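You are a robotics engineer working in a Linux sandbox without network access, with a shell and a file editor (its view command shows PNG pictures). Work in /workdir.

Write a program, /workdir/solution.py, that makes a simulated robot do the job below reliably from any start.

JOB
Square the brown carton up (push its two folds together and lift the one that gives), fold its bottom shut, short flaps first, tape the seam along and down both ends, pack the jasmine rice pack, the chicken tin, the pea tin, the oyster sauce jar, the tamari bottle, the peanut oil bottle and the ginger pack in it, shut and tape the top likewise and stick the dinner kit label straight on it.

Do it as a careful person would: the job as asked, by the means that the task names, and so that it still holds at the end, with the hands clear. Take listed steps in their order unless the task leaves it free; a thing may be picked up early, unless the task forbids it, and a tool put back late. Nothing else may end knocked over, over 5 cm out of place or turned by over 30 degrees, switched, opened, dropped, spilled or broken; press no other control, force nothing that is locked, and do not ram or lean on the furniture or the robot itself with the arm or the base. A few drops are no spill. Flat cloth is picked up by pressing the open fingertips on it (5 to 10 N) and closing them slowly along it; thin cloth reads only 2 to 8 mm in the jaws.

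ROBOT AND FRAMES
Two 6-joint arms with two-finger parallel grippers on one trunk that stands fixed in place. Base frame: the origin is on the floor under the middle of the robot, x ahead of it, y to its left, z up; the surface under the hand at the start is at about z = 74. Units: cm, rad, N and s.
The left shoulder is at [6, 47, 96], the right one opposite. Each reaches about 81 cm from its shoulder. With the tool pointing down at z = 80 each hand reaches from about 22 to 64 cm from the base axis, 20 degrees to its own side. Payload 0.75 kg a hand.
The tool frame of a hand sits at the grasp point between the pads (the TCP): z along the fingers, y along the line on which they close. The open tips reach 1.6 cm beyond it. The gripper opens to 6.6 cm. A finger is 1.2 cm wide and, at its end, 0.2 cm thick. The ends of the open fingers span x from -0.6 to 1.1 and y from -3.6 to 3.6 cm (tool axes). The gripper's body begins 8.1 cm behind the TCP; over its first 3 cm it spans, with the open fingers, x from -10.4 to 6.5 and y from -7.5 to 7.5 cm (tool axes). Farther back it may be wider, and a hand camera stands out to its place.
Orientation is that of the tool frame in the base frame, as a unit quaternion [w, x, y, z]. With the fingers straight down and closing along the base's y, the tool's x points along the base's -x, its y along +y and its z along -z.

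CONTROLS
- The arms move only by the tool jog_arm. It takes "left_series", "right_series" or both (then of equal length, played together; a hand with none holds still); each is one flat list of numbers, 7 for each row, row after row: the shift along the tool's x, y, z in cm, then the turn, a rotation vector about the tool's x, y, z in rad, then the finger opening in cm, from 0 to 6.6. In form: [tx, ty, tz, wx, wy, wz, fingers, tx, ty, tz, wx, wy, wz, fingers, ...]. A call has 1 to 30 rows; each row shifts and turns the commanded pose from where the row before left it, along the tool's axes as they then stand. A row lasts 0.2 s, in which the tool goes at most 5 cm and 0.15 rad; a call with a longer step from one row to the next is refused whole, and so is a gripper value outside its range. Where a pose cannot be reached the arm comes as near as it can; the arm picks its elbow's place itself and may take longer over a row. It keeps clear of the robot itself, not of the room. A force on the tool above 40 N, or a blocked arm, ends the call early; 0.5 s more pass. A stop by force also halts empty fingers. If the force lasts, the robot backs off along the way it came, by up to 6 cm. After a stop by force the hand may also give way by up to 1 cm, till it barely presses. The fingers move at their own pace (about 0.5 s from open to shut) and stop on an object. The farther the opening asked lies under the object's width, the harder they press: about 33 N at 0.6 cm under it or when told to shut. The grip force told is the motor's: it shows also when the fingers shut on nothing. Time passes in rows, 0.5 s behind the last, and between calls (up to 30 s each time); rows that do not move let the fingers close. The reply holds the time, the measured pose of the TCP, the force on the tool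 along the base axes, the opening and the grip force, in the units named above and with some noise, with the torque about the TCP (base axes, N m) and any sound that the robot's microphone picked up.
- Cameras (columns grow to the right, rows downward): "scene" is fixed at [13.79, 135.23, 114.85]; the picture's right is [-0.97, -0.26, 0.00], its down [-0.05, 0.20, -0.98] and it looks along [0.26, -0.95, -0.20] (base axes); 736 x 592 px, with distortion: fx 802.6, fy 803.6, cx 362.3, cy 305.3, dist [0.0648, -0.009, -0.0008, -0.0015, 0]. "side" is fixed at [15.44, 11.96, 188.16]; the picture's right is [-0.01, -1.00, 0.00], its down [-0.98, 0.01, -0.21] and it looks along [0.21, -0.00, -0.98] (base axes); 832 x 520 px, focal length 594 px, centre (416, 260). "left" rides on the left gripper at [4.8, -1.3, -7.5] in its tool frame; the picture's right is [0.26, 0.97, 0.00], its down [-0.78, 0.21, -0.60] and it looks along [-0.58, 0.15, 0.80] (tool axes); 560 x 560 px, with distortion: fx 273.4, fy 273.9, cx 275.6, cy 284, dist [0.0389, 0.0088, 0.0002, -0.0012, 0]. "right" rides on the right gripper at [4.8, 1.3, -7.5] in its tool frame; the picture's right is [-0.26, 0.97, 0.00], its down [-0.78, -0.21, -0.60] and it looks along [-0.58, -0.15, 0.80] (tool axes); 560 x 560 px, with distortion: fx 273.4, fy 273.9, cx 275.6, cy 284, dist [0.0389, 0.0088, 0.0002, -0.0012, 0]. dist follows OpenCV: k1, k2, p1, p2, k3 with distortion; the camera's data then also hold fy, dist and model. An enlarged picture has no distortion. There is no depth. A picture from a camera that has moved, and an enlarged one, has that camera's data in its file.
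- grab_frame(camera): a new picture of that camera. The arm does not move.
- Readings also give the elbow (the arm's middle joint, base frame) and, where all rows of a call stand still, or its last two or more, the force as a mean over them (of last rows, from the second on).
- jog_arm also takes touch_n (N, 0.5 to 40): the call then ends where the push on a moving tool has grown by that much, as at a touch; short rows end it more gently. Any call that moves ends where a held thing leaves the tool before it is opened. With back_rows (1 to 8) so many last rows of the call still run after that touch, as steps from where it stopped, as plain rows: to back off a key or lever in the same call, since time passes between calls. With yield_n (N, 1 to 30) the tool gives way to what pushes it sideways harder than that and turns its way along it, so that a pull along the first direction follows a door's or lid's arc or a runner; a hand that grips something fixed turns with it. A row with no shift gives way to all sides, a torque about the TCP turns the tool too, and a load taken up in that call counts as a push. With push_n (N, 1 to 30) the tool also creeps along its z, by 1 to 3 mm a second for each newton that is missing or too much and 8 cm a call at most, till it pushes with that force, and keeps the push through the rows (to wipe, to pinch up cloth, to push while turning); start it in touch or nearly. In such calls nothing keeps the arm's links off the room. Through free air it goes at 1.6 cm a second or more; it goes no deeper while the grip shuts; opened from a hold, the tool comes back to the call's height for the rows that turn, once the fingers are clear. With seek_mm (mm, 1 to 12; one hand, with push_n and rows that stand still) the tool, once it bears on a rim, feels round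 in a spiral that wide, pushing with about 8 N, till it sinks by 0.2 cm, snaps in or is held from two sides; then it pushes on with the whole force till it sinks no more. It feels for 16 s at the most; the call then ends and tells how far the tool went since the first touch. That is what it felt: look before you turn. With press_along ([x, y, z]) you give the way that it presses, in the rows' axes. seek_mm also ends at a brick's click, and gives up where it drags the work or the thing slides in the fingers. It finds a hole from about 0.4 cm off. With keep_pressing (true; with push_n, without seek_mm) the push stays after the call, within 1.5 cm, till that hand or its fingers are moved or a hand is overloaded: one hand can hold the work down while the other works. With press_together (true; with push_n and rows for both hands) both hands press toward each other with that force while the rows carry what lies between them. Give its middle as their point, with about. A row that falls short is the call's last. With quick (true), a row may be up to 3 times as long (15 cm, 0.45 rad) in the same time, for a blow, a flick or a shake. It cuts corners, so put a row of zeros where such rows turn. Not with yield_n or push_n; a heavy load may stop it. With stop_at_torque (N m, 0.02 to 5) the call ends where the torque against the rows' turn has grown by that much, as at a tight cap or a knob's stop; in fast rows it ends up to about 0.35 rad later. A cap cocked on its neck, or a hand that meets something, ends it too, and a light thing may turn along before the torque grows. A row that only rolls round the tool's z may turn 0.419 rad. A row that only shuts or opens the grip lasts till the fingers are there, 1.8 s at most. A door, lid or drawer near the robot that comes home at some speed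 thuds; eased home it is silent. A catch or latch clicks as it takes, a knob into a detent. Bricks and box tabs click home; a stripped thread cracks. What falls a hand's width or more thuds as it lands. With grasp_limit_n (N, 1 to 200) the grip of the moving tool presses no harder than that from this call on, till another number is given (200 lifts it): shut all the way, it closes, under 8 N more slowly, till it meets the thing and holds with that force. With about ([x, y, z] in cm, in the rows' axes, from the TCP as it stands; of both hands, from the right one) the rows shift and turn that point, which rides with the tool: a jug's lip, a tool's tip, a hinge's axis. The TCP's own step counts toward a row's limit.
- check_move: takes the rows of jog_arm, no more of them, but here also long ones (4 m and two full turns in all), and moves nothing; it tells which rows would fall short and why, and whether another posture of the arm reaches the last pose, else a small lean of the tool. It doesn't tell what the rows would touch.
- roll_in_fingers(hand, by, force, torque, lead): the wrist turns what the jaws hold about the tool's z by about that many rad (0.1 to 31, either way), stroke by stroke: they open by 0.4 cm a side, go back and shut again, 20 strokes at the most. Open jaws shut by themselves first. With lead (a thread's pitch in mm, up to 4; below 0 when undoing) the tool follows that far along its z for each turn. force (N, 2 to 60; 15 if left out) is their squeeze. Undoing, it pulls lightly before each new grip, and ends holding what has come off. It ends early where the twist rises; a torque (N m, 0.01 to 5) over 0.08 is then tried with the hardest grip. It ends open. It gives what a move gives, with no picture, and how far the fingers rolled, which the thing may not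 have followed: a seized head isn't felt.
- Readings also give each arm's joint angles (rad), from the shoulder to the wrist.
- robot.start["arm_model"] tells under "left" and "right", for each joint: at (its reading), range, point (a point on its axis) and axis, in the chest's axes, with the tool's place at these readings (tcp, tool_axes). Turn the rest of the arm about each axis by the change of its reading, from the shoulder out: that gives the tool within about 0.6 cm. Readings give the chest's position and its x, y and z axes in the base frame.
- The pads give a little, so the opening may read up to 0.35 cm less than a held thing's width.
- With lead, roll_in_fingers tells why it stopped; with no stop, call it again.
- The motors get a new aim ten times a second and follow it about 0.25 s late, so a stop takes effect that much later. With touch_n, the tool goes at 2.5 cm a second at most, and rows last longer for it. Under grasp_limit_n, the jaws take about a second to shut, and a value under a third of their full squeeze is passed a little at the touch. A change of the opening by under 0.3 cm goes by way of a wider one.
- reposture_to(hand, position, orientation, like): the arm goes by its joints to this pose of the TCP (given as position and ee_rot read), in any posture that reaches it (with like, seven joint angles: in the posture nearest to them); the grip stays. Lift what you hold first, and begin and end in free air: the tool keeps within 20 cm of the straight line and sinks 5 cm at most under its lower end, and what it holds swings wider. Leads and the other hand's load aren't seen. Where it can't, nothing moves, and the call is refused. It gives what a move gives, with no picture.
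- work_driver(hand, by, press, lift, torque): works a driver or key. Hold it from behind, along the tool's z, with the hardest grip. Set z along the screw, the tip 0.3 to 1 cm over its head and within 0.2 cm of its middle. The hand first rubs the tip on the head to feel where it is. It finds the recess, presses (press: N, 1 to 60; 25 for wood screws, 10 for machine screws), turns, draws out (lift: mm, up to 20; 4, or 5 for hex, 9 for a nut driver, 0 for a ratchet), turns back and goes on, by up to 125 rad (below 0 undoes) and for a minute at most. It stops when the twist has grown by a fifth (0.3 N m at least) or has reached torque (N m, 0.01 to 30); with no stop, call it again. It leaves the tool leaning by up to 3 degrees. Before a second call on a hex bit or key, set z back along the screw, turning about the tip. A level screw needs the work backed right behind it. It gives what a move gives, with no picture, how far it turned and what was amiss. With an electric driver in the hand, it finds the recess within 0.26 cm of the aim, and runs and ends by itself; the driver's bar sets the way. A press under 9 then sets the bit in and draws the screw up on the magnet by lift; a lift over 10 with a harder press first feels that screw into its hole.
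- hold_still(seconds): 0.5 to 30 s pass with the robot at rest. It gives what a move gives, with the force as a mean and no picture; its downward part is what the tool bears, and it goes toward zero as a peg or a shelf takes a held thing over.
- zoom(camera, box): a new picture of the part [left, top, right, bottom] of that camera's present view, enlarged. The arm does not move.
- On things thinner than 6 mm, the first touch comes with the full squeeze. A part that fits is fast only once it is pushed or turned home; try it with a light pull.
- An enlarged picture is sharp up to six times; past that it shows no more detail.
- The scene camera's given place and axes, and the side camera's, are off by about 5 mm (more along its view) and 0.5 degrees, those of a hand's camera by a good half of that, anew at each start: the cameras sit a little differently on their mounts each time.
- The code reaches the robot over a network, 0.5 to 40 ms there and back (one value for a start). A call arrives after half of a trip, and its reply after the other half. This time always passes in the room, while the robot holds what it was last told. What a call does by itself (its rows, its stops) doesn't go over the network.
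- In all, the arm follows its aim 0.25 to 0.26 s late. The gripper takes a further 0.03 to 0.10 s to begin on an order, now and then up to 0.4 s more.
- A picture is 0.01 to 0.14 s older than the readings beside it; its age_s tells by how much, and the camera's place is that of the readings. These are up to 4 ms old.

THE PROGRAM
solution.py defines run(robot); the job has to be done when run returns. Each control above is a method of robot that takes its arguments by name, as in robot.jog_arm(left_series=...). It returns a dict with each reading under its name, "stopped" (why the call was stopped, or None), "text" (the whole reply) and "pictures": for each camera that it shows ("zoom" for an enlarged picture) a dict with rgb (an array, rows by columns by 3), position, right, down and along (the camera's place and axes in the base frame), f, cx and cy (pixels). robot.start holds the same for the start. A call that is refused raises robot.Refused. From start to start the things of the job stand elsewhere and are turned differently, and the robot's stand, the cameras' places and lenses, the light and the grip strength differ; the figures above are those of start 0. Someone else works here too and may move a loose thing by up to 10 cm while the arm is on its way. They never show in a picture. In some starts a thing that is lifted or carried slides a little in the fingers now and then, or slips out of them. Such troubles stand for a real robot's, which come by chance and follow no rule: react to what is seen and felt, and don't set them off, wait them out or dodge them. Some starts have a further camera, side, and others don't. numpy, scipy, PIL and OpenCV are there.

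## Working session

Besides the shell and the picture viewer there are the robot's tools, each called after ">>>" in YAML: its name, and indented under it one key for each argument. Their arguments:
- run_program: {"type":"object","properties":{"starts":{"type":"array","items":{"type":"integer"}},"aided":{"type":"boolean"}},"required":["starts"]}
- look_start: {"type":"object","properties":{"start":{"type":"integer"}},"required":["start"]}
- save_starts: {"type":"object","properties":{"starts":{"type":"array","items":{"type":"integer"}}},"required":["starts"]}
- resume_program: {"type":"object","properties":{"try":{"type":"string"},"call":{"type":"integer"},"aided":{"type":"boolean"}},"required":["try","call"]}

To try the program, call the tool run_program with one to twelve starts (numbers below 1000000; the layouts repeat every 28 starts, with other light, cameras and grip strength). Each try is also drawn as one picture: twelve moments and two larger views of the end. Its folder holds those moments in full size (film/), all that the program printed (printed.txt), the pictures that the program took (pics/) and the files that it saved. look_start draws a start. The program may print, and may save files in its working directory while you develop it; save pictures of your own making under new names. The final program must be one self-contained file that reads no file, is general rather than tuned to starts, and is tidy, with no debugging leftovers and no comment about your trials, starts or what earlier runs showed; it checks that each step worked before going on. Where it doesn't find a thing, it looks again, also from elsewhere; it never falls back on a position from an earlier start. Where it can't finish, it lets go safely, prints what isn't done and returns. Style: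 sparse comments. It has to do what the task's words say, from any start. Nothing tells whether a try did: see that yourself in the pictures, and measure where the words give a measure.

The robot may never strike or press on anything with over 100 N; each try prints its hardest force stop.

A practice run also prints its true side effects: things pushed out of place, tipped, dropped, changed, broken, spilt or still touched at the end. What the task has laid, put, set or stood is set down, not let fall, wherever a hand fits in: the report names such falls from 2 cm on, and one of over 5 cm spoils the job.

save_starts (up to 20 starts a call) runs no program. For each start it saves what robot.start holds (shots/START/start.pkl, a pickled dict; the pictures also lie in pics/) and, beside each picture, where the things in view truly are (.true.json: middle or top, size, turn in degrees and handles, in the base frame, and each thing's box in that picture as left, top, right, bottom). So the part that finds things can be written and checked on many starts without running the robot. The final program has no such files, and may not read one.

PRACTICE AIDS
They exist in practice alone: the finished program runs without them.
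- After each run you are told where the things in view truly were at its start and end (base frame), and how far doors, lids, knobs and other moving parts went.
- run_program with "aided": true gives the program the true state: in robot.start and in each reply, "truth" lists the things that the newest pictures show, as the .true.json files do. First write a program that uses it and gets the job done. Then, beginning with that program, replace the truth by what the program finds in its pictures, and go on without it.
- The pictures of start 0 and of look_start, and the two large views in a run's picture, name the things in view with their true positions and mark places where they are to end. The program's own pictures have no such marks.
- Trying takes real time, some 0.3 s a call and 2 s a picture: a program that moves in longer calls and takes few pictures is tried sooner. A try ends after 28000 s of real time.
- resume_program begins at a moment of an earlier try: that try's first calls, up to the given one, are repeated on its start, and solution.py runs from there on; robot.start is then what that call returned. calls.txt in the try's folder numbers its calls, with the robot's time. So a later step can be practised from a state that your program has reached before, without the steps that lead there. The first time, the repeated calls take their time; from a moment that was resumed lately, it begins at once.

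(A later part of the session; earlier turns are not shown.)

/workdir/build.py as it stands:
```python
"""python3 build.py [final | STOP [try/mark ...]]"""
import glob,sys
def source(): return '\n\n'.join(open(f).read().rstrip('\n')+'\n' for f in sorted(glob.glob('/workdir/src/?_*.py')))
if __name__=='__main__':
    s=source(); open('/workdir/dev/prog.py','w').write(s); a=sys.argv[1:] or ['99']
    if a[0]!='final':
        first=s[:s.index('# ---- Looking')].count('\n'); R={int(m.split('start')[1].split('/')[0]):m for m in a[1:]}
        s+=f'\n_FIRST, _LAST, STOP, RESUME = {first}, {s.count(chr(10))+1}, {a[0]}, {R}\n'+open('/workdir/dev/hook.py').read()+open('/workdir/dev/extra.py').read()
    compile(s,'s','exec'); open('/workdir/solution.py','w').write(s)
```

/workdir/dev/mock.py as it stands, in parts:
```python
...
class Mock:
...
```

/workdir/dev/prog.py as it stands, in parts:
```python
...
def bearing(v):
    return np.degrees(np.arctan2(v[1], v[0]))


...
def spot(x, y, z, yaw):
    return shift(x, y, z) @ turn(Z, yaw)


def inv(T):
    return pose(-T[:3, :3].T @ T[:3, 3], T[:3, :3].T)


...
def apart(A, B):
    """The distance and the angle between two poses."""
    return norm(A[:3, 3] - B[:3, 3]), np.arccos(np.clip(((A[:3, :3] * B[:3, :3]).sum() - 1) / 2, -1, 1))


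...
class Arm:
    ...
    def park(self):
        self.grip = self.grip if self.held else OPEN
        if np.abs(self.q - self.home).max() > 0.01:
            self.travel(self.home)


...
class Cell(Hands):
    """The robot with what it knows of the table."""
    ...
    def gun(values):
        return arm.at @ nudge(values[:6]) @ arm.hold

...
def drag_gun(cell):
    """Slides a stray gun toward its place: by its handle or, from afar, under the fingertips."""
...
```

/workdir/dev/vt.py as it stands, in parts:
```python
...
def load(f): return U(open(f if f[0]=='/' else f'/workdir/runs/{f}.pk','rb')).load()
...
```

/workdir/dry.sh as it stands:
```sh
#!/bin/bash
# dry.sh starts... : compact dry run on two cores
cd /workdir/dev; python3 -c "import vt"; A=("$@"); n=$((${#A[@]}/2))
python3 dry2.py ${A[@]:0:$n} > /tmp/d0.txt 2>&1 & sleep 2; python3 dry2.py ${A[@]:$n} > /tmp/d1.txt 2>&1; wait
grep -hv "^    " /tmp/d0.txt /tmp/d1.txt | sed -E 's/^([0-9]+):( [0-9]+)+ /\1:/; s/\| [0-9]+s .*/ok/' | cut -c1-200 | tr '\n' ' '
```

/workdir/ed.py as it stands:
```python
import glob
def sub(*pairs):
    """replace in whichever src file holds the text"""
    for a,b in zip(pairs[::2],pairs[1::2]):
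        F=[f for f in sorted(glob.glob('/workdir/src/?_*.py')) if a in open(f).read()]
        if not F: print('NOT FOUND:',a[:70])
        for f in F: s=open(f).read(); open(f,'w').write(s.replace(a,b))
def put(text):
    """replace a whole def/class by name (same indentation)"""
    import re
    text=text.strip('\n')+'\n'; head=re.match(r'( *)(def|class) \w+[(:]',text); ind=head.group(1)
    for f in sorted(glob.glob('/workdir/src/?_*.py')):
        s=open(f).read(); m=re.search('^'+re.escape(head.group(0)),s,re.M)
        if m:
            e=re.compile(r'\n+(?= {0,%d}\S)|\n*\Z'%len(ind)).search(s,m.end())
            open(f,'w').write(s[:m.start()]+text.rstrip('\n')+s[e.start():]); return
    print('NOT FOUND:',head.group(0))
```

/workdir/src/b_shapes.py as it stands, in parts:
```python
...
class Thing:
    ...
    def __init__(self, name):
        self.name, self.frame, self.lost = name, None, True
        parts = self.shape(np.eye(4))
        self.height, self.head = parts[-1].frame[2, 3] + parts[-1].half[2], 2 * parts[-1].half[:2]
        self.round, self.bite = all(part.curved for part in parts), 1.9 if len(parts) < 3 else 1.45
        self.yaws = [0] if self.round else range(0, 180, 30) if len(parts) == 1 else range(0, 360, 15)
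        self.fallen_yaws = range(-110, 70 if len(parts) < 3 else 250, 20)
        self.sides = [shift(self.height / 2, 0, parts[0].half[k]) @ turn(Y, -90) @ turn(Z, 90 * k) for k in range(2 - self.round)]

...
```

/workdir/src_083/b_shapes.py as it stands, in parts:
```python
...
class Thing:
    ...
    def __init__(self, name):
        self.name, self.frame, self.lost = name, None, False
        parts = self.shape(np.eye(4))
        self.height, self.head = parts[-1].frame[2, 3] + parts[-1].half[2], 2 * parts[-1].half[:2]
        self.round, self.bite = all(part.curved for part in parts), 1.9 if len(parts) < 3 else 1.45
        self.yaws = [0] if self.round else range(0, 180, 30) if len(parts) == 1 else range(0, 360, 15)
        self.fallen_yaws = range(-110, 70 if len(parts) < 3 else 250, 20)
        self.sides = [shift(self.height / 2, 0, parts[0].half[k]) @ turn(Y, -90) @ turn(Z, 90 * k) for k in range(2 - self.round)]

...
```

>>> run_program:
  starts: [0,1,2,3,16,17,43,100]
  aided: true

```text
start 0: the program ran to its end; ended at 0 s after 1 calls; force stops 0; side effects: none; picture: runs/084_start0/film.png
truly, at the start (base frame, cm): brown carton middle [46.1, 5.3, 74.2], turned -102.0 degrees; jasmine rice pack middle [48.2, 43.9, 78.4], turned 143.0 degrees; brown carton inside top [41.2, 6.3, 82.3], turned -102.0 degrees; chicken tin middle [65.9, 17.1, 77.0], turned 174.0 degrees; pea tin middle [61.0, 39.0, 77.7], turned -65.0 degrees; oyster sauce jar middle [46.7, 30.9, 77.3], turned 89.0 degrees; tamari bottle middle [32.0, 35.0, 78.5], turned 75.0 degrees; peanut oil bottle middle [53.4, 33.2, 78.0], turned -109.0 degrees; ginger pack middle [60.7, 28.2, 77.0], turned -103.0 degrees; dinner kit label middle [69.3, -31.4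, 81.5], turned -110.0 degrees; brown carton back bottom flap middle [33.3, -8.4, 75.1], turned to 0.0 degrees (shut 90.0, open 0.0); brown carton right bottom flap middle [33.1, -11.4, 74.5], turned to -0.0 degrees (shut 90.0, open 0.0); brown carton back wall middle [42.8, -10.4, 75.1], turned to 178.0 degrees (shut 90.0, open 0.0); brown carton front bottom flap middle [36.6, 7.3, 74.2], turned to 0.0 degrees (shut 90.0, open 0.0); brown carton left bottom flap middle [37.7, 10.2, 74.8], turned to 0.0 degrees (shut 90.0, open 0.0); brown carton back top flap middle [52.2, -12.3, 75.1], turned to 0.0 degrees (shut 90.0, open 0.0)
truly, at the end (base frame, cm): brown carton middle [46.1, 5.3, 74.2], turned -102.0 degrees; jasmine rice pack middle [48.2, 43.9, 78.4], turned 143.0 degrees; brown carton inside top [41.2, 6.3, 82.3], turned -102.0 degrees; chicken tin middle [65.9, 17.1, 77.0], turned 174.0 degrees; pea tin middle [61.0, 39.0, 77.7], turned -65.0 degrees; oyster sauce jar middle [46.7, 30.9, 77.3], turned 89.0 degrees; tamari bottle middle [32.0, 35.0, 78.5], turned 75.0 degrees; peanut oil bottle middle [53.4, 33.2, 78.0], turned -109.0 degrees; ginger pack middle [60.7, 28.2, 77.0], turned -103.0 degrees; dinner kit label middle [69.3, -31.4, 81.5], turned -110.0 degrees; brown carton back bottom flap middle [33.3, -8.4, 75.1], turned to 0.0 degrees (shut 90.0, open 0.0); brown carton right bottom flap middle [33.1, -11.4, 74.5], turned to -0.0 degrees (shut 90.0, open 0.0); brown carton back wall middle [42.8, -10.4, 75.1], turned to 178.0 degrees (shut 90.0, open 0.0); brown carton front bottom flap middle [36.6, 7.3, 74.2], turned to 0.0 degrees (shut 90.0, open 0.0); brown carton left bottom flap middle [37.7, 10.2, 74.8], turned to 0.0 degrees (shut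 90.0, open 0.0); brown carton back top flap middle [52.2, -12.3, 75.1], turned to 0.0 degrees (shut 90.0, open 0.0)
truly, parts that move: brown carton back bottom flap turns from 90 (shut) to 0 (open) degrees: 0 at the start, 0 to 0 on the way, 0 at the end; brown carton right bottom flap turns from 90 (shut) to 0 (open) degrees: -0 at the start, -0 to -0 on the way, -0 at the end; brown carton back wall turns from 90 (shut) to 0 (open) degrees: 178 at the start, 178 to 178 on the way, 178 at the end; brown carton front bottom flap turns from 90 (shut) to 0 (open) degrees: 0 at the start, 0 to 0 on the way, 0 at the end; brown carton left bottom flap turns from 90 (shut) to 0 (open) degrees: 0 at the start, 0 to 0 on the way, 0 at the end; brown carton back top flap turns from 90 (shut) to 0 (open) degrees: 0 at the start, 0 to 0 on the way, 0 at the end

start 1: the program ran to its end; ended at 0 s after 1 calls; force stops 0; side effects: none; picture: runs/084_start1/film.png
truly, at the start (base frame, cm): brown carton middle [48.7, -12.9, 74.2], turned -87.0 degrees; jasmine rice pack middle [57.6, 8.3, 78.4], turned 39.0 degrees; brown carton inside top [43.8, -13.2, 82.3], turned -87.0 degrees; chicken tin middle [48.9, 9.6, 77.0], turned -147.0 degrees; pea tin middle [56.1, 22.9, 77.7], turned 141.0 degrees; oyster sauce jar middle [43.4, 19.0, 77.3], turned 136.0 degrees; tamari bottle middle [46.3, 28.0, 78.5], turned -18.0 degrees; peanut oil bottle middle [35.2, 33.1, 78.0], turned -167.0 degrees; ginger pack middle [30.3, 17.2, 77.0], turned 165.0 degrees; dinner kit label middle [75.1, -42.8, 81.5], turned -114.0 degrees; brown carton left bottom flap middle [39.4, -10.4, 74.8], turned to 0.0 degrees (shut 90.0, open 0.0); brown carton front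 bottom flap middle [39.1, -13.4, 74.2], turned to 0.0 degrees (shut 90.0, open 0.0); brown carton left wall middle [48.6, -9.9, 74.8], turned to 2.0 degrees (shut 90.0, open 0.0); brown carton back bottom flap middle [40.0, -29.4, 75.1], turned to 0.0 degrees (shut 90.0, open 0.0); burner head middle [41.7, 65.3, 75.2], turned -125.0 degrees; brown carton right bottom flap middle [40.6, -32.4, 74.5], turned to -0.0 degrees (shut 90.0, open 0.0)
truly, at the end (base frame, cm): brown carton middle [48.7, -12.9, 74.2], turned -87.0 degrees; jasmine rice pack middle [57.6, 8.3, 78.4], turned 39.0 degrees; brown carton inside top [43.8, -13.2, 82.3], turned -87.0 degrees; chicken tin middle [48.9, 9.6, 77.0], turned -147.0 degrees; pea tin middle [56.1, 22.9, 77.7], turned 141.0 degrees; oyster sauce jar middle [43.4, 19.0, 77.3], turned 136.0 degrees; tamari bottle middle [46.3, 28.0, 78.5], turned -18.0 degrees; peanut oil bottle middle [35.2, 33.1, 78.0], turned -167.0 degrees; ginger pack middle [30.3, 17.2, 77.0], turned 165.0 degrees; dinner kit label middle [75.1, -42.8, 81.5], turned -114.0 degrees; brown carton left bottom flap middle [39.4, -10.4, 74.8], turned to 0.0 degrees (shut 90.0, open 0.0); brown carton front bottom flap middle [39.1, -13.4, 74.2], turned to 0.0 degrees (shut 90.0, open 0.0); brown carton left wall middle [48.6, -9.9, 74.8], turned to 2.0 degrees (shut 90.0, open 0.0); brown carton back bottom flap middle [40.0, -29.4, 75.1], turned to 0.0 degrees (shut 90.0, open 0.0); burner head middle [41.7, 65.3, 75.2], turned -125.0 degrees; brown carton right bottom flap middle [40.6, -32.4, 74.5], turned to -0.0 degrees (shut 90.0, open 0.0)
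truly, parts that move: brown carton left bottom flap turns from 90 (shut) to 0 (open) degrees: 0 at the start, 0 to 0 on the way, 0 at the end; brown carton front bottom flap turns from 90 (shut) to 0 (open) degrees: 0 at the start, 0 to 0 on the way, 0 at the end; brown carton left wall turns from 90 (shut) to 0 (open) degrees: 2 at the start, 2 to 2 on the way, 2 at the end; brown carton back bottom flap turns from 90 (shut) to 0 (open) degrees: 0 at the start, 0 to 0 on the way, 0 at the end; brown carton right bottom flap turns from 90 (shut) to 0 (open) degrees: -0 at the start, -0 to -0 on the way, -0 at the end

start 2: the program ran to its end; ended at 0 s after 1 calls; force stops 0; side effects: none; picture: runs/084_start2/film.png
truly, at the start (base frame, cm): brown carton middle [49.7, -7.0, 74.2], turned -90.0 degrees; jasmine rice pack middle [54.8, 23.5, 78.4], turned -67.0 degrees; brown carton inside top [44.7, -7.0, 82.3], turned -90.0 degrees; chicken tin middle [70.1, 18.9, 77.0], turned -10.0 degrees; pea tin middle [49.0, 8.4, 77.7], turned 118.0 degrees; oyster sauce jar middle [66.9, 28.2, 77.3], turned -22.0 degrees; tamari bottle middle [44.9, 18.6, 78.5], turned 179.0 degrees; peanut oil bottle middle [47.7, 34.2, 78.0], turned -124.0 degrees; ginger pack middle [57.0, 33.1, 77.0], turned 48.0 degrees; dinner kit label middle [71.7, -46.0, 81.5], turned -90.0 degrees; brown carton back bottom flap middle [40.1, -23.0, 75.1], turned to 0.0 degrees (shut 90.0, open 0.0); brown carton front bottom flap middle [40.1, -7.0, 74.2], turned to 0.0 degrees (shut 90.0, open 0.0); brown carton left bottom flap middle [40.5, -4.0, 74.8], turned to 0.0 degrees (shut 90.0, open 0.0); brown carton right bottom flap middle [40.5, -26.0, 74.5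], turned to -0.0 degrees (shut 90.0, open 0.0); brown carton back wall middle [49.7, -23.0, 75.1], turned to 178.0 degrees (shut 90.0, open 0.0); brown carton left wall middle [49.7, -4.0, 74.8], turned to 2.0 degrees (shut 90.0, open 0.0)
truly, at the end (base frame, cm): brown carton middle [49.7, -7.0, 74.2], turned -90.0 degrees; jasmine rice pack middle [54.8, 23.5, 78.4], turned -67.0 degrees; brown carton inside top [44.7, -7.0, 82.3], turned -90.0 degrees; chicken tin middle [70.1, 18.9, 77.0], turned -10.0 degrees; pea tin middle [49.0, 8.4, 77.7], turned 118.0 degrees; oyster sauce jar middle [66.9, 28.2, 77.3], turned -22.0 degrees; tamari bottle middle [44.9, 18.6, 78.5], turned 179.0 degrees; peanut oil bottle middle [47.7, 34.2, 78.0], turned -124.0 degrees; ginger pack middle [57.0, 33.1, 77.0], turned 48.0 degrees; dinner kit label middle [71.7, -46.0, 81.5], turned -90.0 degrees; brown carton back bottom flap middle [40.1, -23.0, 75.1], turned to 0.0 degrees (shut 90.0, open 0.0); brown carton front bottom flap middle [40.1, -7.0, 74.2], turned to 0.0 degrees (shut 90.0, open 0.0); brown carton left bottom flap middle [40.5, -4.0, 74.8], turned to 0.0 degrees (shut 90.0, open 0.0); brown carton right bottom flap middle [40.5, -26.0, 74.5], turned to -0.0 degrees (shut 90.0, open 0.0); brown carton back wall middle [49.7, -23.0, 75.1], turned to 178.0 degrees (shut 90.0, open 0.0); brown carton left wall middle [49.7, -4.0, 74.8], turned to 2.0 degrees (shut 90.0, open 0.0)
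truly, parts that move: brown carton back bottom flap turns from 90 (shut) to 0 (open) degrees: 0 at the start, 0 to 0 on the way, 0 at the end; brown carton front bottom flap turns from 90 (shut) to 0 (open) degrees: 0 at the start, 0 to 0 on the way, 0 at the end; brown carton left bottom flap turns from 90 (shut) to 0 (open) degrees: 0 at the start, 0 to 0 on the way, 0 at the end; brown carton right bottom flap turns from 90 (shut) to 0 (open) degrees: -0 at the start, -0 to -0 on the way, -0 at the end; brown carton back wall turns from 90 (shut) to 0 (open) degrees: 178 at the start, 178 to 178 on the way, 178 at the end; brown carton left wall turns from 90 (shut) to 0 (open) degrees: 2 at the start, 2 to 2 on the way, 2 at the end

start 3: the program ran to its end; ended at 0 s after 1 calls; force stops 0; side effects: none; picture: runs/084_start3/film.png
truly, at the start (base frame, cm): brown carton middle [45.2, -3.2, 74.2], turned -85.0 degrees; jasmine rice pack middle [32.3, 29.1, 78.4], turned 124.0 degrees; brown carton inside top [40.3, -3.6, 82.3], turned -85.0 degrees; chicken tin middle [34.4, 16.8, 77.0], turned 97.0 degrees; pea tin middle [44.2, 26.3, 77.7], turned 137.0 degrees; oyster sauce jar middle [61.2, 18.0, 77.3], turned 109.0 degrees; tamari bottle middle [55.9, 35.0, 78.5], turned 18.0 degrees; peanut oil bottle middle [43.9, 35.5, 78.0], turned 144.0 degrees; ginger pack middle [53.5, 25.4, 77.0], turned -131.0 degrees; dinner kit label middle [70.6, -29.9, 81.5], turned -113.0 degrees; brown carton left bottom flap middle [35.8, -0.9, 74.8], turned to 0.0 degrees (shut 90.0, open 0.0); brown carton front bottom flap middle [35.6, -4.0, 74.2], turned to 0.0 degrees (shut 90.0, open 0.0); brown carton back bottom flap middle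 [37.0, -19.9, 75.1], turned to 0.0 degrees (shut 90.0, open 0.0); brown carton left wall middle [45.0, -0.2, 74.8], turned to 2.0 degrees (shut 90.0, open 0.0); brown carton back wall middle [46.6, -19.1, 75.1], turned to 178.0 degrees (shut 90.0, open 0.0); brown carton left top flap middle [54.2, 0.6, 74.8], turned to 0.0 degrees (shut 90.0, open 0.0)
truly, at the end (base frame, cm): brown carton middle [45.2, -3.2, 74.2], turned -85.0 degrees; jasmine rice pack middle [32.3, 29.1, 78.4], turned 124.0 degrees; brown carton inside top [40.3, -3.6, 82.3], turned -85.0 degrees; chicken tin middle [34.4, 16.8, 77.0], turned 97.0 degrees; pea tin middle [44.2, 26.3, 77.7], turned 137.0 degrees; oyster sauce jar middle [61.2, 18.0, 77.3], turned 109.0 degrees; tamari bottle middle [55.9, 35.0, 78.5], turned 18.0 degrees; peanut oil bottle middle [43.9, 35.5, 78.0], turned 144.0 degrees; ginger pack middle [53.5, 25.4, 77.0], turned -131.0 degrees; dinner kit label middle [70.6, -29.9, 81.5], turned -113.0 degrees; brown carton left bottom flap middle [35.8, -0.9, 74.8], turned to 0.0 degrees (shut 90.0, open 0.0); brown carton front bottom flap middle [35.6, -4.0, 74.2], turned to 0.0 degrees (shut 90.0, open 0.0); brown carton back bottom flap middle [37.0, -19.9, 75.1], turned to 0.0 degrees (shut 90.0, open 0.0); brown carton left wall middle [45.0, -0.2, 74.8], turned to 2.0 degrees (shut 90.0, open 0.0); brown carton back wall middle [46.6, -19.1, 75.1], turned to 178.0 degrees (shut 90.0, open 0.0); brown carton left top flap middle [54.2, 0.6, 74.8], turned to 0.0 degrees (shut 90.0, open 0.0)
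truly, parts that move: brown carton left bottom flap turns from 90 (shut) to 0 (open) degrees: 0 at the start, 0 to 0 on the way, 0 at the end; brown carton front bottom flap turns from 90 (shut) to 0 (open) degrees: 0 at the start, 0 to 0 on the way, 0 at the end; brown carton back bottom flap turns from 90 (shut) to 0 (open) degrees: 0 at the start, 0 to 0 on the way, 0 at the end; brown carton left wall turns from 90 (shut) to 0 (open) degrees: 2 at the start, 2 to 2 on the way, 2 at the end; brown carton back wall turns from 90 (shut) to 0 (open) degrees: 178 at the start, 178 to 178 on the way, 178 at the end; brown carton left top flap turns from 90 (shut) to 0 (open) degrees: 0 at the start, 0 to 0 on the way, 0 at the end

start 16: the program ran to its end; ended at 0 s after 1 calls; force stops 0; side effects: none; picture: runs/084_start16/film.png
truly, at the start (base frame, cm): brown carton middle [30.1, -13.0, 74.2], turned -83.0 degrees; jasmine rice pack middle [61.4, -10.8, 78.4], turned -49.0 degrees; brown carton inside top [25.1, -13.6, 82.3], turned -83.0 degrees; chicken tin middle [33.2, 16.0, 77.0], turned 112.0 degrees; pea tin middle [55.3, 13.7, 77.7], turned -7.0 degrees; oyster sauce jar middle [46.9, 5.0, 77.3], turned 41.0 degrees; tamari bottle middle [42.9, 13.9, 78.5], turned 45.0 degrees; peanut oil bottle middle [30.8, 28.2, 78.0], turned -54.0 degrees; ginger pack middle [37.3, 5.4, 77.0], turned -71.0 degrees; dinner kit label middle [72.0, -46.7, 81.5], turned -88.0 degrees; brown carton left top flap middle [38.9, -8.9, 74.8], turned to 0.0 degrees (shut 90.0, open 0.0); brown carton left wall middle [29.7, -10.0, 74.8], turned to 2.0 degrees (shut 90.0, open 0.0); brown carton front top flap middle [39.6, -11.9, 74.2],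 turned to 0.0 degrees (shut 90.0, open 0.0); brown carton back wall middle [31.9, -28.9, 75.1], turned to 178.0 degrees (shut 90.0, open 0.0); brown carton left bottom flap middle [20.5, -11.1, 74.8], turned to 0.0 degrees (shut 90.0, open 0.0); brown carton front bottom flap middle [20.5, -14.1, 74.2], turned to 0.0 degrees (shut 90.0, open 0.0)
truly, at the end (base frame, cm): brown carton middle [30.1, -13.0, 74.2], turned -83.0 degrees; jasmine rice pack middle [61.4, -10.8, 78.4], turned -49.0 degrees; brown carton inside top [25.1, -13.6, 82.3], turned -83.0 degrees; chicken tin middle [33.2, 16.0, 77.0], turned 112.0 degrees; pea tin middle [55.3, 13.7, 77.7], turned -7.0 degrees; oyster sauce jar middle [46.9, 5.0, 77.3], turned 41.0 degrees; tamari bottle middle [42.9, 13.9, 78.5], turned 45.0 degrees; peanut oil bottle middle [30.8, 28.2, 78.0], turned -54.0 degrees; ginger pack middle [37.3, 5.4, 77.0], turned -71.0 degrees; dinner kit label middle [72.0, -46.7, 81.5], turned -88.0 degrees; brown carton left top flap middle [38.9, -8.9, 74.8], turned to 0.0 degrees (shut 90.0, open 0.0); brown carton left wall middle [29.7, -10.0, 74.8], turned to 2.0 degrees (shut 90.0, open 0.0); brown carton front top flap middle [39.6, -11.9, 74.2], turned to 0.0 degrees (shut 90.0, open 0.0); brown carton back wall middle [31.9, -28.9, 75.1], turned to 178.0 degrees (shut 90.0, open 0.0); brown carton left bottom flap middle [20.5, -11.1, 74.8], turned to 0.0 degrees (shut 90.0, open 0.0); brown carton front bottom flap middle [20.5, -14.1, 74.2], turned to 0.0 degrees (shut 90.0, open 0.0)
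truly, parts that move: brown carton left top flap turns from 90 (shut) to 0 (open) degrees: 0 at the start, 0 to 0 on the way, 0 at the end; brown carton left wall turns from 90 (shut) to 0 (open) degrees: 2 at the start, 2 to 2 on the way, 2 at the end; brown carton front top flap turns from 90 (shut) to 0 (open) degrees: 0 at the start, 0 to 0 on the way, 0 at the end; brown carton back wall turns from 90 (shut) to 0 (open) degrees: 178 at the start, 178 to 178 on the way, 178 at the end; brown carton left bottom flap turns from 90 (shut) to 0 (open) degrees: 0 at the start, 0 to 0 on the way, 0 at the end; brown carton front bottom flap turns from 90 (shut) to 0 (open) degrees: 0 at the start, 0 to 0 on the way, 0 at the end

start 17: the program ran to its end; ended at 0 s after 1 calls; force stops 0; side effects: none; picture: runs/084_start17/film.png
truly, at the start (base frame, cm): brown carton middle [46.4, 3.0, 74.2], turned -92.0 degrees; jasmine rice pack middle [68.6, 30.8, 78.4], turned -24.0 degrees; brown carton inside top [41.4, 3.1, 82.3], turned -92.0 degrees; chicken tin middle [47.9, 22.1, 77.0], turned 38.0 degrees; pea tin middle [36.8, 28.2, 77.7], turned -7.0 degrees; oyster sauce jar middle [47.8, 36.2, 77.3], turned -87.0 degrees; tamari bottle middle [54.4, 43.3, 78.5], turned -103.0 degrees; peanut oil bottle middle [34.3, 18.7, 78.0], turned 145.0 degrees; ginger pack middle [66.1, 8.8, 77.0], turned 141.0 degrees; dinner kit label middle [69.3, -39.7, 81.5], turned -87.0 degrees; brown carton back bottom flap middle [36.2, -12.7, 75.1], turned to 0.0 degrees (shut 90.0, open 0.0); brown carton front bottom flap middle [36.8, 3.3, 74.2], turned to 0.0 degrees (shut 90.0, open 0.0); brown carton left bottom flap middle [37.3, 6.3,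 74.8], turned to 0.0 degrees (shut 90.0, open 0.0); brown carton right bottom flap middle [36.5, -15.7, 74.5], turned to -0.0 degrees (shut 90.0, open 0.0); brown carton back wall middle [45.8, -13.0, 75.1], turned to 178.0 degrees (shut 90.0, open 0.0); brown carton left wall middle [46.5, 6.0, 74.8], turned to 2.0 degrees (shut 90.0, open 0.0)
truly, at the end (base frame, cm): brown carton middle [46.4, 3.0, 74.2], turned -92.0 degrees; jasmine rice pack middle [68.6, 30.8, 78.4], turned -24.0 degrees; brown carton inside top [41.4, 3.1, 82.3], turned -92.0 degrees; chicken tin middle [47.9, 22.1, 77.0], turned 38.0 degrees; pea tin middle [36.8, 28.2, 77.7], turned -7.0 degrees; oyster sauce jar middle [47.8, 36.2, 77.3], turned -87.0 degrees; tamari bottle middle [54.4, 43.3, 78.5], turned -103.0 degrees; peanut oil bottle middle [34.3, 18.7, 78.0], turned 145.0 degrees; ginger pack middle [66.1, 8.8, 77.0], turned 141.0 degrees; dinner kit label middle [69.3, -39.7, 81.5], turned -87.0 degrees; brown carton back bottom flap middle [36.2, -12.7, 75.1], turned to 0.0 degrees (shut 90.0, open 0.0); brown carton front bottom flap middle [36.8, 3.3, 74.2], turned to 0.0 degrees (shut 90.0, open 0.0); brown carton left bottom flap middle [37.3, 6.3, 74.8], turned to 0.0 degrees (shut 90.0, open 0.0); brown carton right bottom flap middle [36.5, -15.7, 74.5], turned to -0.0 degrees (shut 90.0, open 0.0); brown carton back wall middle [45.8, -13.0, 75.1], turned to 178.0 degrees (shut 90.0, open 0.0); brown carton left wall middle [46.5, 6.0, 74.8], turned to 2.0 degrees (shut 90.0, open 0.0)
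truly, parts that move: brown carton back bottom flap turns from 90 (shut) to 0 (open) degrees: 0 at the start, 0 to 0 on the way, 0 at the end; brown carton front bottom flap turns from 90 (shut) to 0 (open) degrees: 0 at the start, 0 to 0 on the way, 0 at the end; brown carton left bottom flap turns from 90 (shut) to 0 (open) degrees: 0 at the start, 0 to 0 on the way, 0 at the end; brown carton right bottom flap turns from 90 (shut) to 0 (open) degrees: -0 at the start, -0 to -0 on the way, -0 at the end; brown carton back wall turns from 90 (shut) to 0 (open) degrees: 178 at the start, 178 to 178 on the way, 178 at the end; brown carton left wall turns from 90 (shut) to 0 (open) degrees: 2 at the start, 2 to 2 on the way, 2 at the end

start 43: the program ran to its end; ended at 0 s after 1 calls; force stops 0; side effects: none; picture: runs/084_start43/film.png
truly, at the start (base frame, cm): brown carton middle [48.0, 5.6, 74.2], turned -91.0 degrees; jasmine rice pack middle [65.0, 23.4, 78.4], turned -66.0 degrees; brown carton inside top [43.1, 5.7, 82.3], turned -91.0 degrees; chicken tin middle [35.9, 39.1, 77.0], turned 172.0 degrees; pea tin middle [48.9, 30.7, 77.7], turned -152.0 degrees; oyster sauce jar middle [40.6, 27.7, 77.3], turned -164.0 degrees; tamari bottle middle [46.2, 48.4, 78.5], turned -163.0 degrees; peanut oil bottle middle [58.7, 35.4, 78.0], turned 103.0 degrees; ginger pack middle [32.4, 27.0, 77.0], turned -53.0 degrees; dinner kit label middle [67.8, -21.4, 81.5], turned -88.0 degrees; brown carton back bottom flap middle [38.1, -10.2, 75.1], turned to 0.0 degrees (shut 90.0, open 0.0); brown carton front bottom flap middle [38.4, 5.8, 74.2], turned to 0.0 degrees (shut 90.0, open 0.0); brown carton left bottom flap middle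 [38.9, 8.8, 74.8], turned to 0.0 degrees (shut 90.0, open 0.0); brown carton right bottom flap middle [38.4, -13.2, 74.5], turned to -0.0 degrees (shut 90.0, open 0.0); brown carton back wall middle [47.7, -10.4, 75.1], turned to 178.0 degrees (shut 90.0, open 0.0); brown carton left wall middle [48.1, 8.6, 74.8], turned to 2.0 degrees (shut 90.0, open 0.0)
truly, at the end (base frame, cm): brown carton middle [48.0, 5.6, 74.2], turned -91.0 degrees; jasmine rice pack middle [65.0, 23.4, 78.4], turned -66.0 degrees; brown carton inside top [43.1, 5.7, 82.3], turned -91.0 degrees; chicken tin middle [35.9, 39.1, 77.0], turned 172.0 degrees; pea tin middle [48.9, 30.7, 77.7], turned -152.0 degrees; oyster sauce jar middle [40.6, 27.7, 77.3], turned -164.0 degrees; tamari bottle middle [46.2, 48.4, 78.5], turned -163.0 degrees; peanut oil bottle middle [58.7, 35.4, 78.0], turned 103.0 degrees; ginger pack middle [32.4, 27.0, 77.0], turned -53.0 degrees; dinner kit label middle [67.8, -21.4, 81.5], turned -88.0 degrees; brown carton back bottom flap middle [38.1, -10.2, 75.1], turned to 0.0 degrees (shut 90.0, open 0.0); brown carton front bottom flap middle [38.4, 5.8, 74.2], turned to 0.0 degrees (shut 90.0, open 0.0); brown carton left bottom flap middle [38.9, 8.8, 74.8], turned to 0.0 degrees (shut 90.0, open 0.0); brown carton right bottom flap middle [38.4, -13.2, 74.5], turned to -0.0 degrees (shut 90.0, open 0.0); brown carton back wall middle [47.7, -10.4, 75.1], turned to 178.0 degrees (shut 90.0, open 0.0); brown carton left wall middle [48.1, 8.6, 74.8], turned to 2.0 degrees (shut 90.0, open 0.0)
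truly, parts that move: brown carton back bottom flap turns from 90 (shut) to 0 (open) degrees: 0 at the start, 0 to 0 on the way, 0 at the end; brown carton front bottom flap turns from 90 (shut) to 0 (open) degrees: 0 at the start, 0 to 0 on the way, 0 at the end; brown carton left bottom flap turns from 90 (shut) to 0 (open) degrees: 0 at the start, 0 to 0 on the way, 0 at the end; brown carton right bottom flap turns from 90 (shut) to 0 (open) degrees: -0 at the start, -0 to -0 on the way, -0 at the end; brown carton back wall turns from 90 (shut) to 0 (open) degrees: 178 at the start, 178 to 178 on the way, 178 at the end; brown carton left wall turns from 90 (shut) to 0 (open) degrees: 2 at the start, 2 to 2 on the way, 2 at the end

start 100: the program ran to its end; ended at 0 s after 1 calls; force stops 0; side effects: none; picture: runs/084_start100/film.png
truly, at the start (base frame, cm): brown carton middle [30.1, -13.0, 74.2], turned -83.0 degrees; jasmine rice pack middle [61.4, -10.8, 78.4], turned -49.0 degrees; brown carton inside top [25.1, -13.6, 82.3], turned -83.0 degrees; chicken tin middle [33.2, 16.0, 77.0], turned 112.0 degrees; pea tin middle [55.3, 13.7, 77.7], turned -7.0 degrees; oyster sauce jar middle [47.0, 5.0, 77.3], turned 41.0 degrees; tamari bottle middle [42.9, 13.9, 78.5], turned 45.0 degrees; peanut oil bottle middle [30.8, 28.2, 78.0], turned -54.0 degrees; ginger pack middle [37.3, 5.3, 77.0], turned -71.0 degrees; dinner kit label middle [72.0, -46.7, 81.5], turned -88.0 degrees; brown carton left wall middle [29.7, -10.0, 74.8], turned to 2.0 degrees (shut 90.0, open 0.0); brown carton left top flap middle [38.9, -8.9, 74.8], turned to 0.0 degrees (shut 90.0, open 0.0); brown carton front top flap middle [39.6, -11.9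, 74.2], turned to 0.0 degrees (shut 90.0, open 0.0); brown carton back wall middle [31.9, -28.9, 75.1], turned to 178.0 degrees (shut 90.0, open 0.0); brown carton left bottom flap middle [20.5, -11.1, 74.8], turned to 0.0 degrees (shut 90.0, open 0.0); brown carton front bottom flap middle [20.5, -14.1, 74.2], turned to 0.0 degrees (shut 90.0, open 0.0)
truly, at the end (base frame, cm): brown carton middle [30.1, -13.0, 74.2], turned -83.0 degrees; jasmine rice pack middle [61.4, -10.8, 78.4], turned -49.0 degrees; brown carton inside top [25.1, -13.6, 82.3], turned -83.0 degrees; chicken tin middle [33.2, 16.0, 77.0], turned 112.0 degrees; pea tin middle [55.3, 13.7, 77.7], turned -7.0 degrees; oyster sauce jar middle [47.0, 5.0, 77.3], turned 41.0 degrees; tamari bottle middle [42.9, 13.9, 78.5], turned 45.0 degrees; peanut oil bottle middle [30.8, 28.2, 78.0], turned -54.0 degrees; ginger pack middle [37.3, 5.3, 77.0], turned -71.0 degrees; dinner kit label middle [72.0, -46.7, 81.5], turned -88.0 degrees; brown carton left wall middle [29.7, -10.0, 74.8], turned to 2.0 degrees (shut 90.0, open 0.0); brown carton left top flap middle [38.9, -8.9, 74.8], turned to 0.0 degrees (shut 90.0, open 0.0); brown carton front top flap middle [39.6, -11.9, 74.2], turned to 0.0 degrees (shut 90.0, open 0.0); brown carton back wall middle [31.9, -28.9, 75.1], turned to 178.0 degrees (shut 90.0, open 0.0); brown carton left bottom flap middle [20.5, -11.1, 74.8], turned to 0.0 degrees (shut 90.0, open 0.0); brown carton front bottom flap middle [20.5, -14.1, 74.2], turned to 0.0 degrees (shut 90.0, open 0.0)
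truly, parts that move: brown carton left wall turns from 90 (shut) to 0 (open) degrees: 2 at the start, 2 to 2 on the way, 2 at the end; brown carton left top flap turns from 90 (shut) to 0 (open) degrees: 0 at the start, 0 to 0 on the way, 0 at the end; brown carton front top flap turns from 90 (shut) to 0 (open) degrees: 0 at the start, 0 to 0 on the way, 0 at the end; brown carton back wall turns from 90 (shut) to 0 (open) degrees: 178 at the start, 178 to 178 on the way, 178 at the end; brown carton left bottom flap turns from 90 (shut) to 0 (open) degrees: 0 at the start, 0 to 0 on the way, 0 at the end; brown carton front bottom flap turns from 90 (shut) to 0 (open) degrees: 0 at the start, 0 to 0 on the way, 0 at the end
```

```bash
cd /workdir && cat runs/084_start0/log.txt; diff src_083/e_cell.py src/e_cell.py; sed -n 1,40p dev/dry2.py | cut -c1-220
```

```text
FAIL 0 survey AttributeError("'NoneType' object has no attribute 'parts'") [('attempt', 2057), ('gather', 2049), ('find', 1095)]
24d23
<         self.carton, self.unseen = None, [UNSEEN]
26c25
<         self.bed = self.bottom_site = self.top_site = self.gun_rest = None
---
>         self.carton = self.bed = self.bottom_site = self.top_site = self.gun_rest = None
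32c31,32
<         return super().obstacles(arm) + OUTSKIRTS + self.unseen + self.loose(arm.held)
---
>         unseen = [UNSEEN] * any(thing.lost for thing in self.things)
>         return super().obstacles(arm) + OUTSKIRTS + unseen + self.loose(arm.held)
198d197
<     cell.unseen = []
"""kinematic dry run of the whole job with perception stubbed: python3 dev/dry2.py [-v] starts"""
from vt import *
import prog,layouts,traceback
from mock import Mock
V='-v' in sys.argv; N=next((int(a[2:]) for a in sys.argv if a[:2]=='-n'),99); tiles=[]

def plot(c,k,F0):
    z=3.4; im=np.full((230,400,3),255,np.uint8); px=lambda p:np.int32(np.stack([210-z*np.array(p)[...,1],230-z*(np.array(p)[...,0]-14)],-1))
    def poly(p): return cv2.convexHull(px(apply(p.frame,p.half*([(cos(a),sin(a),s) for a in range(0,360,30) for s in(-1,1)] if p.curved else list(itertools.product((-1,1),repeat=3))))))
    for p in F0[1]:
        if clearance([p],[block((0,-99,70),(99,99,83))])<0: cv2.fillConvexPoly(im,poly(p),(235,225,210))
    cv2.polylines(im,[px([[c.front,-60],[c.front,c.edge],[90,c.edge]])],False,(0,0,0))
    for p in F0[2]: cv2.polylines(im,[poly(p)],True,(160,90,0))
    for i,(t,F) in enumerate(zip(c.things,F0[0])):
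        for p in t.parts(): cv2.polylines(im,[poly(p)],True,(0,130,0))
        cv2.line(im,px(F[:2,3]),px(t.frame[:2,3]),(255,0,0)); cv2.putText(im,str(i),px(F[:2,3])+(-4,4),0,.4,(0,0,255))
    cv2.putText(im,str(k),(370,20),0,.6,(0,0,0)); im[-1]=im[:,-1]=0; tiles.append(im); sheet(tiles,min(4,len(tiles)))

def fake_survey(c):
    T=layouts.load(c.robot.k); t=T['brown carton']; c.carton=Carton.lying(*t['centre'][:2],t['yaw']+90)
    for a in c.arms: a.park()
    for a in c.arms*('-s' in sys.argv): c.overview(a); c.tour(a,apply(c.carton.bed,(0,-8,0)))
    for th in c.groceries: th.frame=tpose(T,th.name) if th.name in T else spot(60,30,74,0)
    c.feeder.frame=tpose(T,'dinner kit label'); x,y=c.feeder.frame[:2,3]; c.gun.frame=spot(x-22,y-3,74,0); c.unseen=[]
    c.edge=max(y+84,max(th.frame[1,3] for th in c.groceries)+4); c.front=min(31.5,max(21.5,x-43))
    f=f'/workdir/data/lay{c.robot.k}.pkl'
    if os.path.exists(f):
        d=pickle.load(open(f,'rb')); c.edge,c.front=d['edge'],d['front']
        for th in c.things: th.frame=d[th.name]
prog.survey=fake_survey
class P:
    def __init__(s,a): s.place=a.at@MOUNT[a.side]; s.rgb=0; V and 'tape_gaps' in str(traceback.extract_stack()) and print('eye',apply(inv(a.hands.carton.top),s.place[:3,3]))
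    hsv=project=lambda s,x:x
    pick=lambda s,i,x:x
def pic(c,a,*k): c.wait(.5); c.robot.pics+=1; return P(a)
Cell.picture=pic
Cell.sight=lambda c,t,a:(pic(c,a),0)[1]
prog.fit=lambda P,b,g,*a:(vec(*g),len(g)!=4,100)
Arm.clasp=lambda a,w:(a.fingers(w),True)[1]
_r=Arm.reach
```

```bash
cd /workdir && cat > /tmp/e.py <<'E'
from ed import *
sub("self.name, self.frame, self.lost = name, None, True","self.name, self.frame, self.lost = name, None, False",
"any(thing.lost for thing in self.things)","any(thing.lost or thing.frame is None for thing in self.things)")
E
python3 /tmp/e.py; ./dry.sh 0 15; cd dev; cat > q6.py <<'E'
from vt import *
from mock import Mock
for run,x,y,yaw in (('079_start43',72.6,-36.7,167),('083_start100',66.3,-68.1,113),('083_start104',45,-36,-9),('083_start104',35,-50,-120)):
    c=load(f'/workdir/runs/{run}/m7.pk')[-1]; m=Cell(Mock(0)); 
    for k in ('things','gun','feeder','groceries','carton','front','edge'): setattr(m,k,getattr(c,k))
    c=m; c.gun_rest=c.gun.frame; c.gun.frame=spot(x,y,74,yaw)
    for a in c.arms: a.park()
    for k in range(4):
        if np.dot(apart(c.gun.frame,c.gun_rest),(1,8))<4: break
        L=[]; f=Arm.fingers; Arm.fingers=lambda a,g:(L.append((a.goal,g)),f(a,g))
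        try: drag_gun(c)
        except Trouble as e: print(e); break
        finally: Arm.fingers=f
        c.gun.frame=L[1][0]@inv(L[0][0])@c.gun.frame; print(run,L[0][1],L[0][0][:3,2],c.gun.frame[:3,3],bearing(c.gun.frame[:3,0]))
E
python3 q6.py; cd ..; python3 build.py
```

```text
0:ok 15:ok 079_start43 5 [ 0.42  0.07 -0.91] [ 54.14 -32.05  74.  ] 166.99999999988458
079_start43 0 [ 0.2   0.07 -0.98] [ 45.87 -33.78  74.  ] 6.90756123574769
083_start100 5 [ 0.4  -0.12 -0.91] [ 46.78 -53.15  74.  ] 112.99999999999717
083_start100 0 [ 0.21 -0.01 -0.98] [ 40.4  -51.85  74.  ] 14.342506642639608
083_start104 0 [ 0.2   0.05 -0.98] [ 40.04 -33.82  74.  ] 9.55368328678591
083_start104 0 [ 0.2  -0.05 -0.98] [ 40.04 -33.82  74.  ] 9.553683322612395
```

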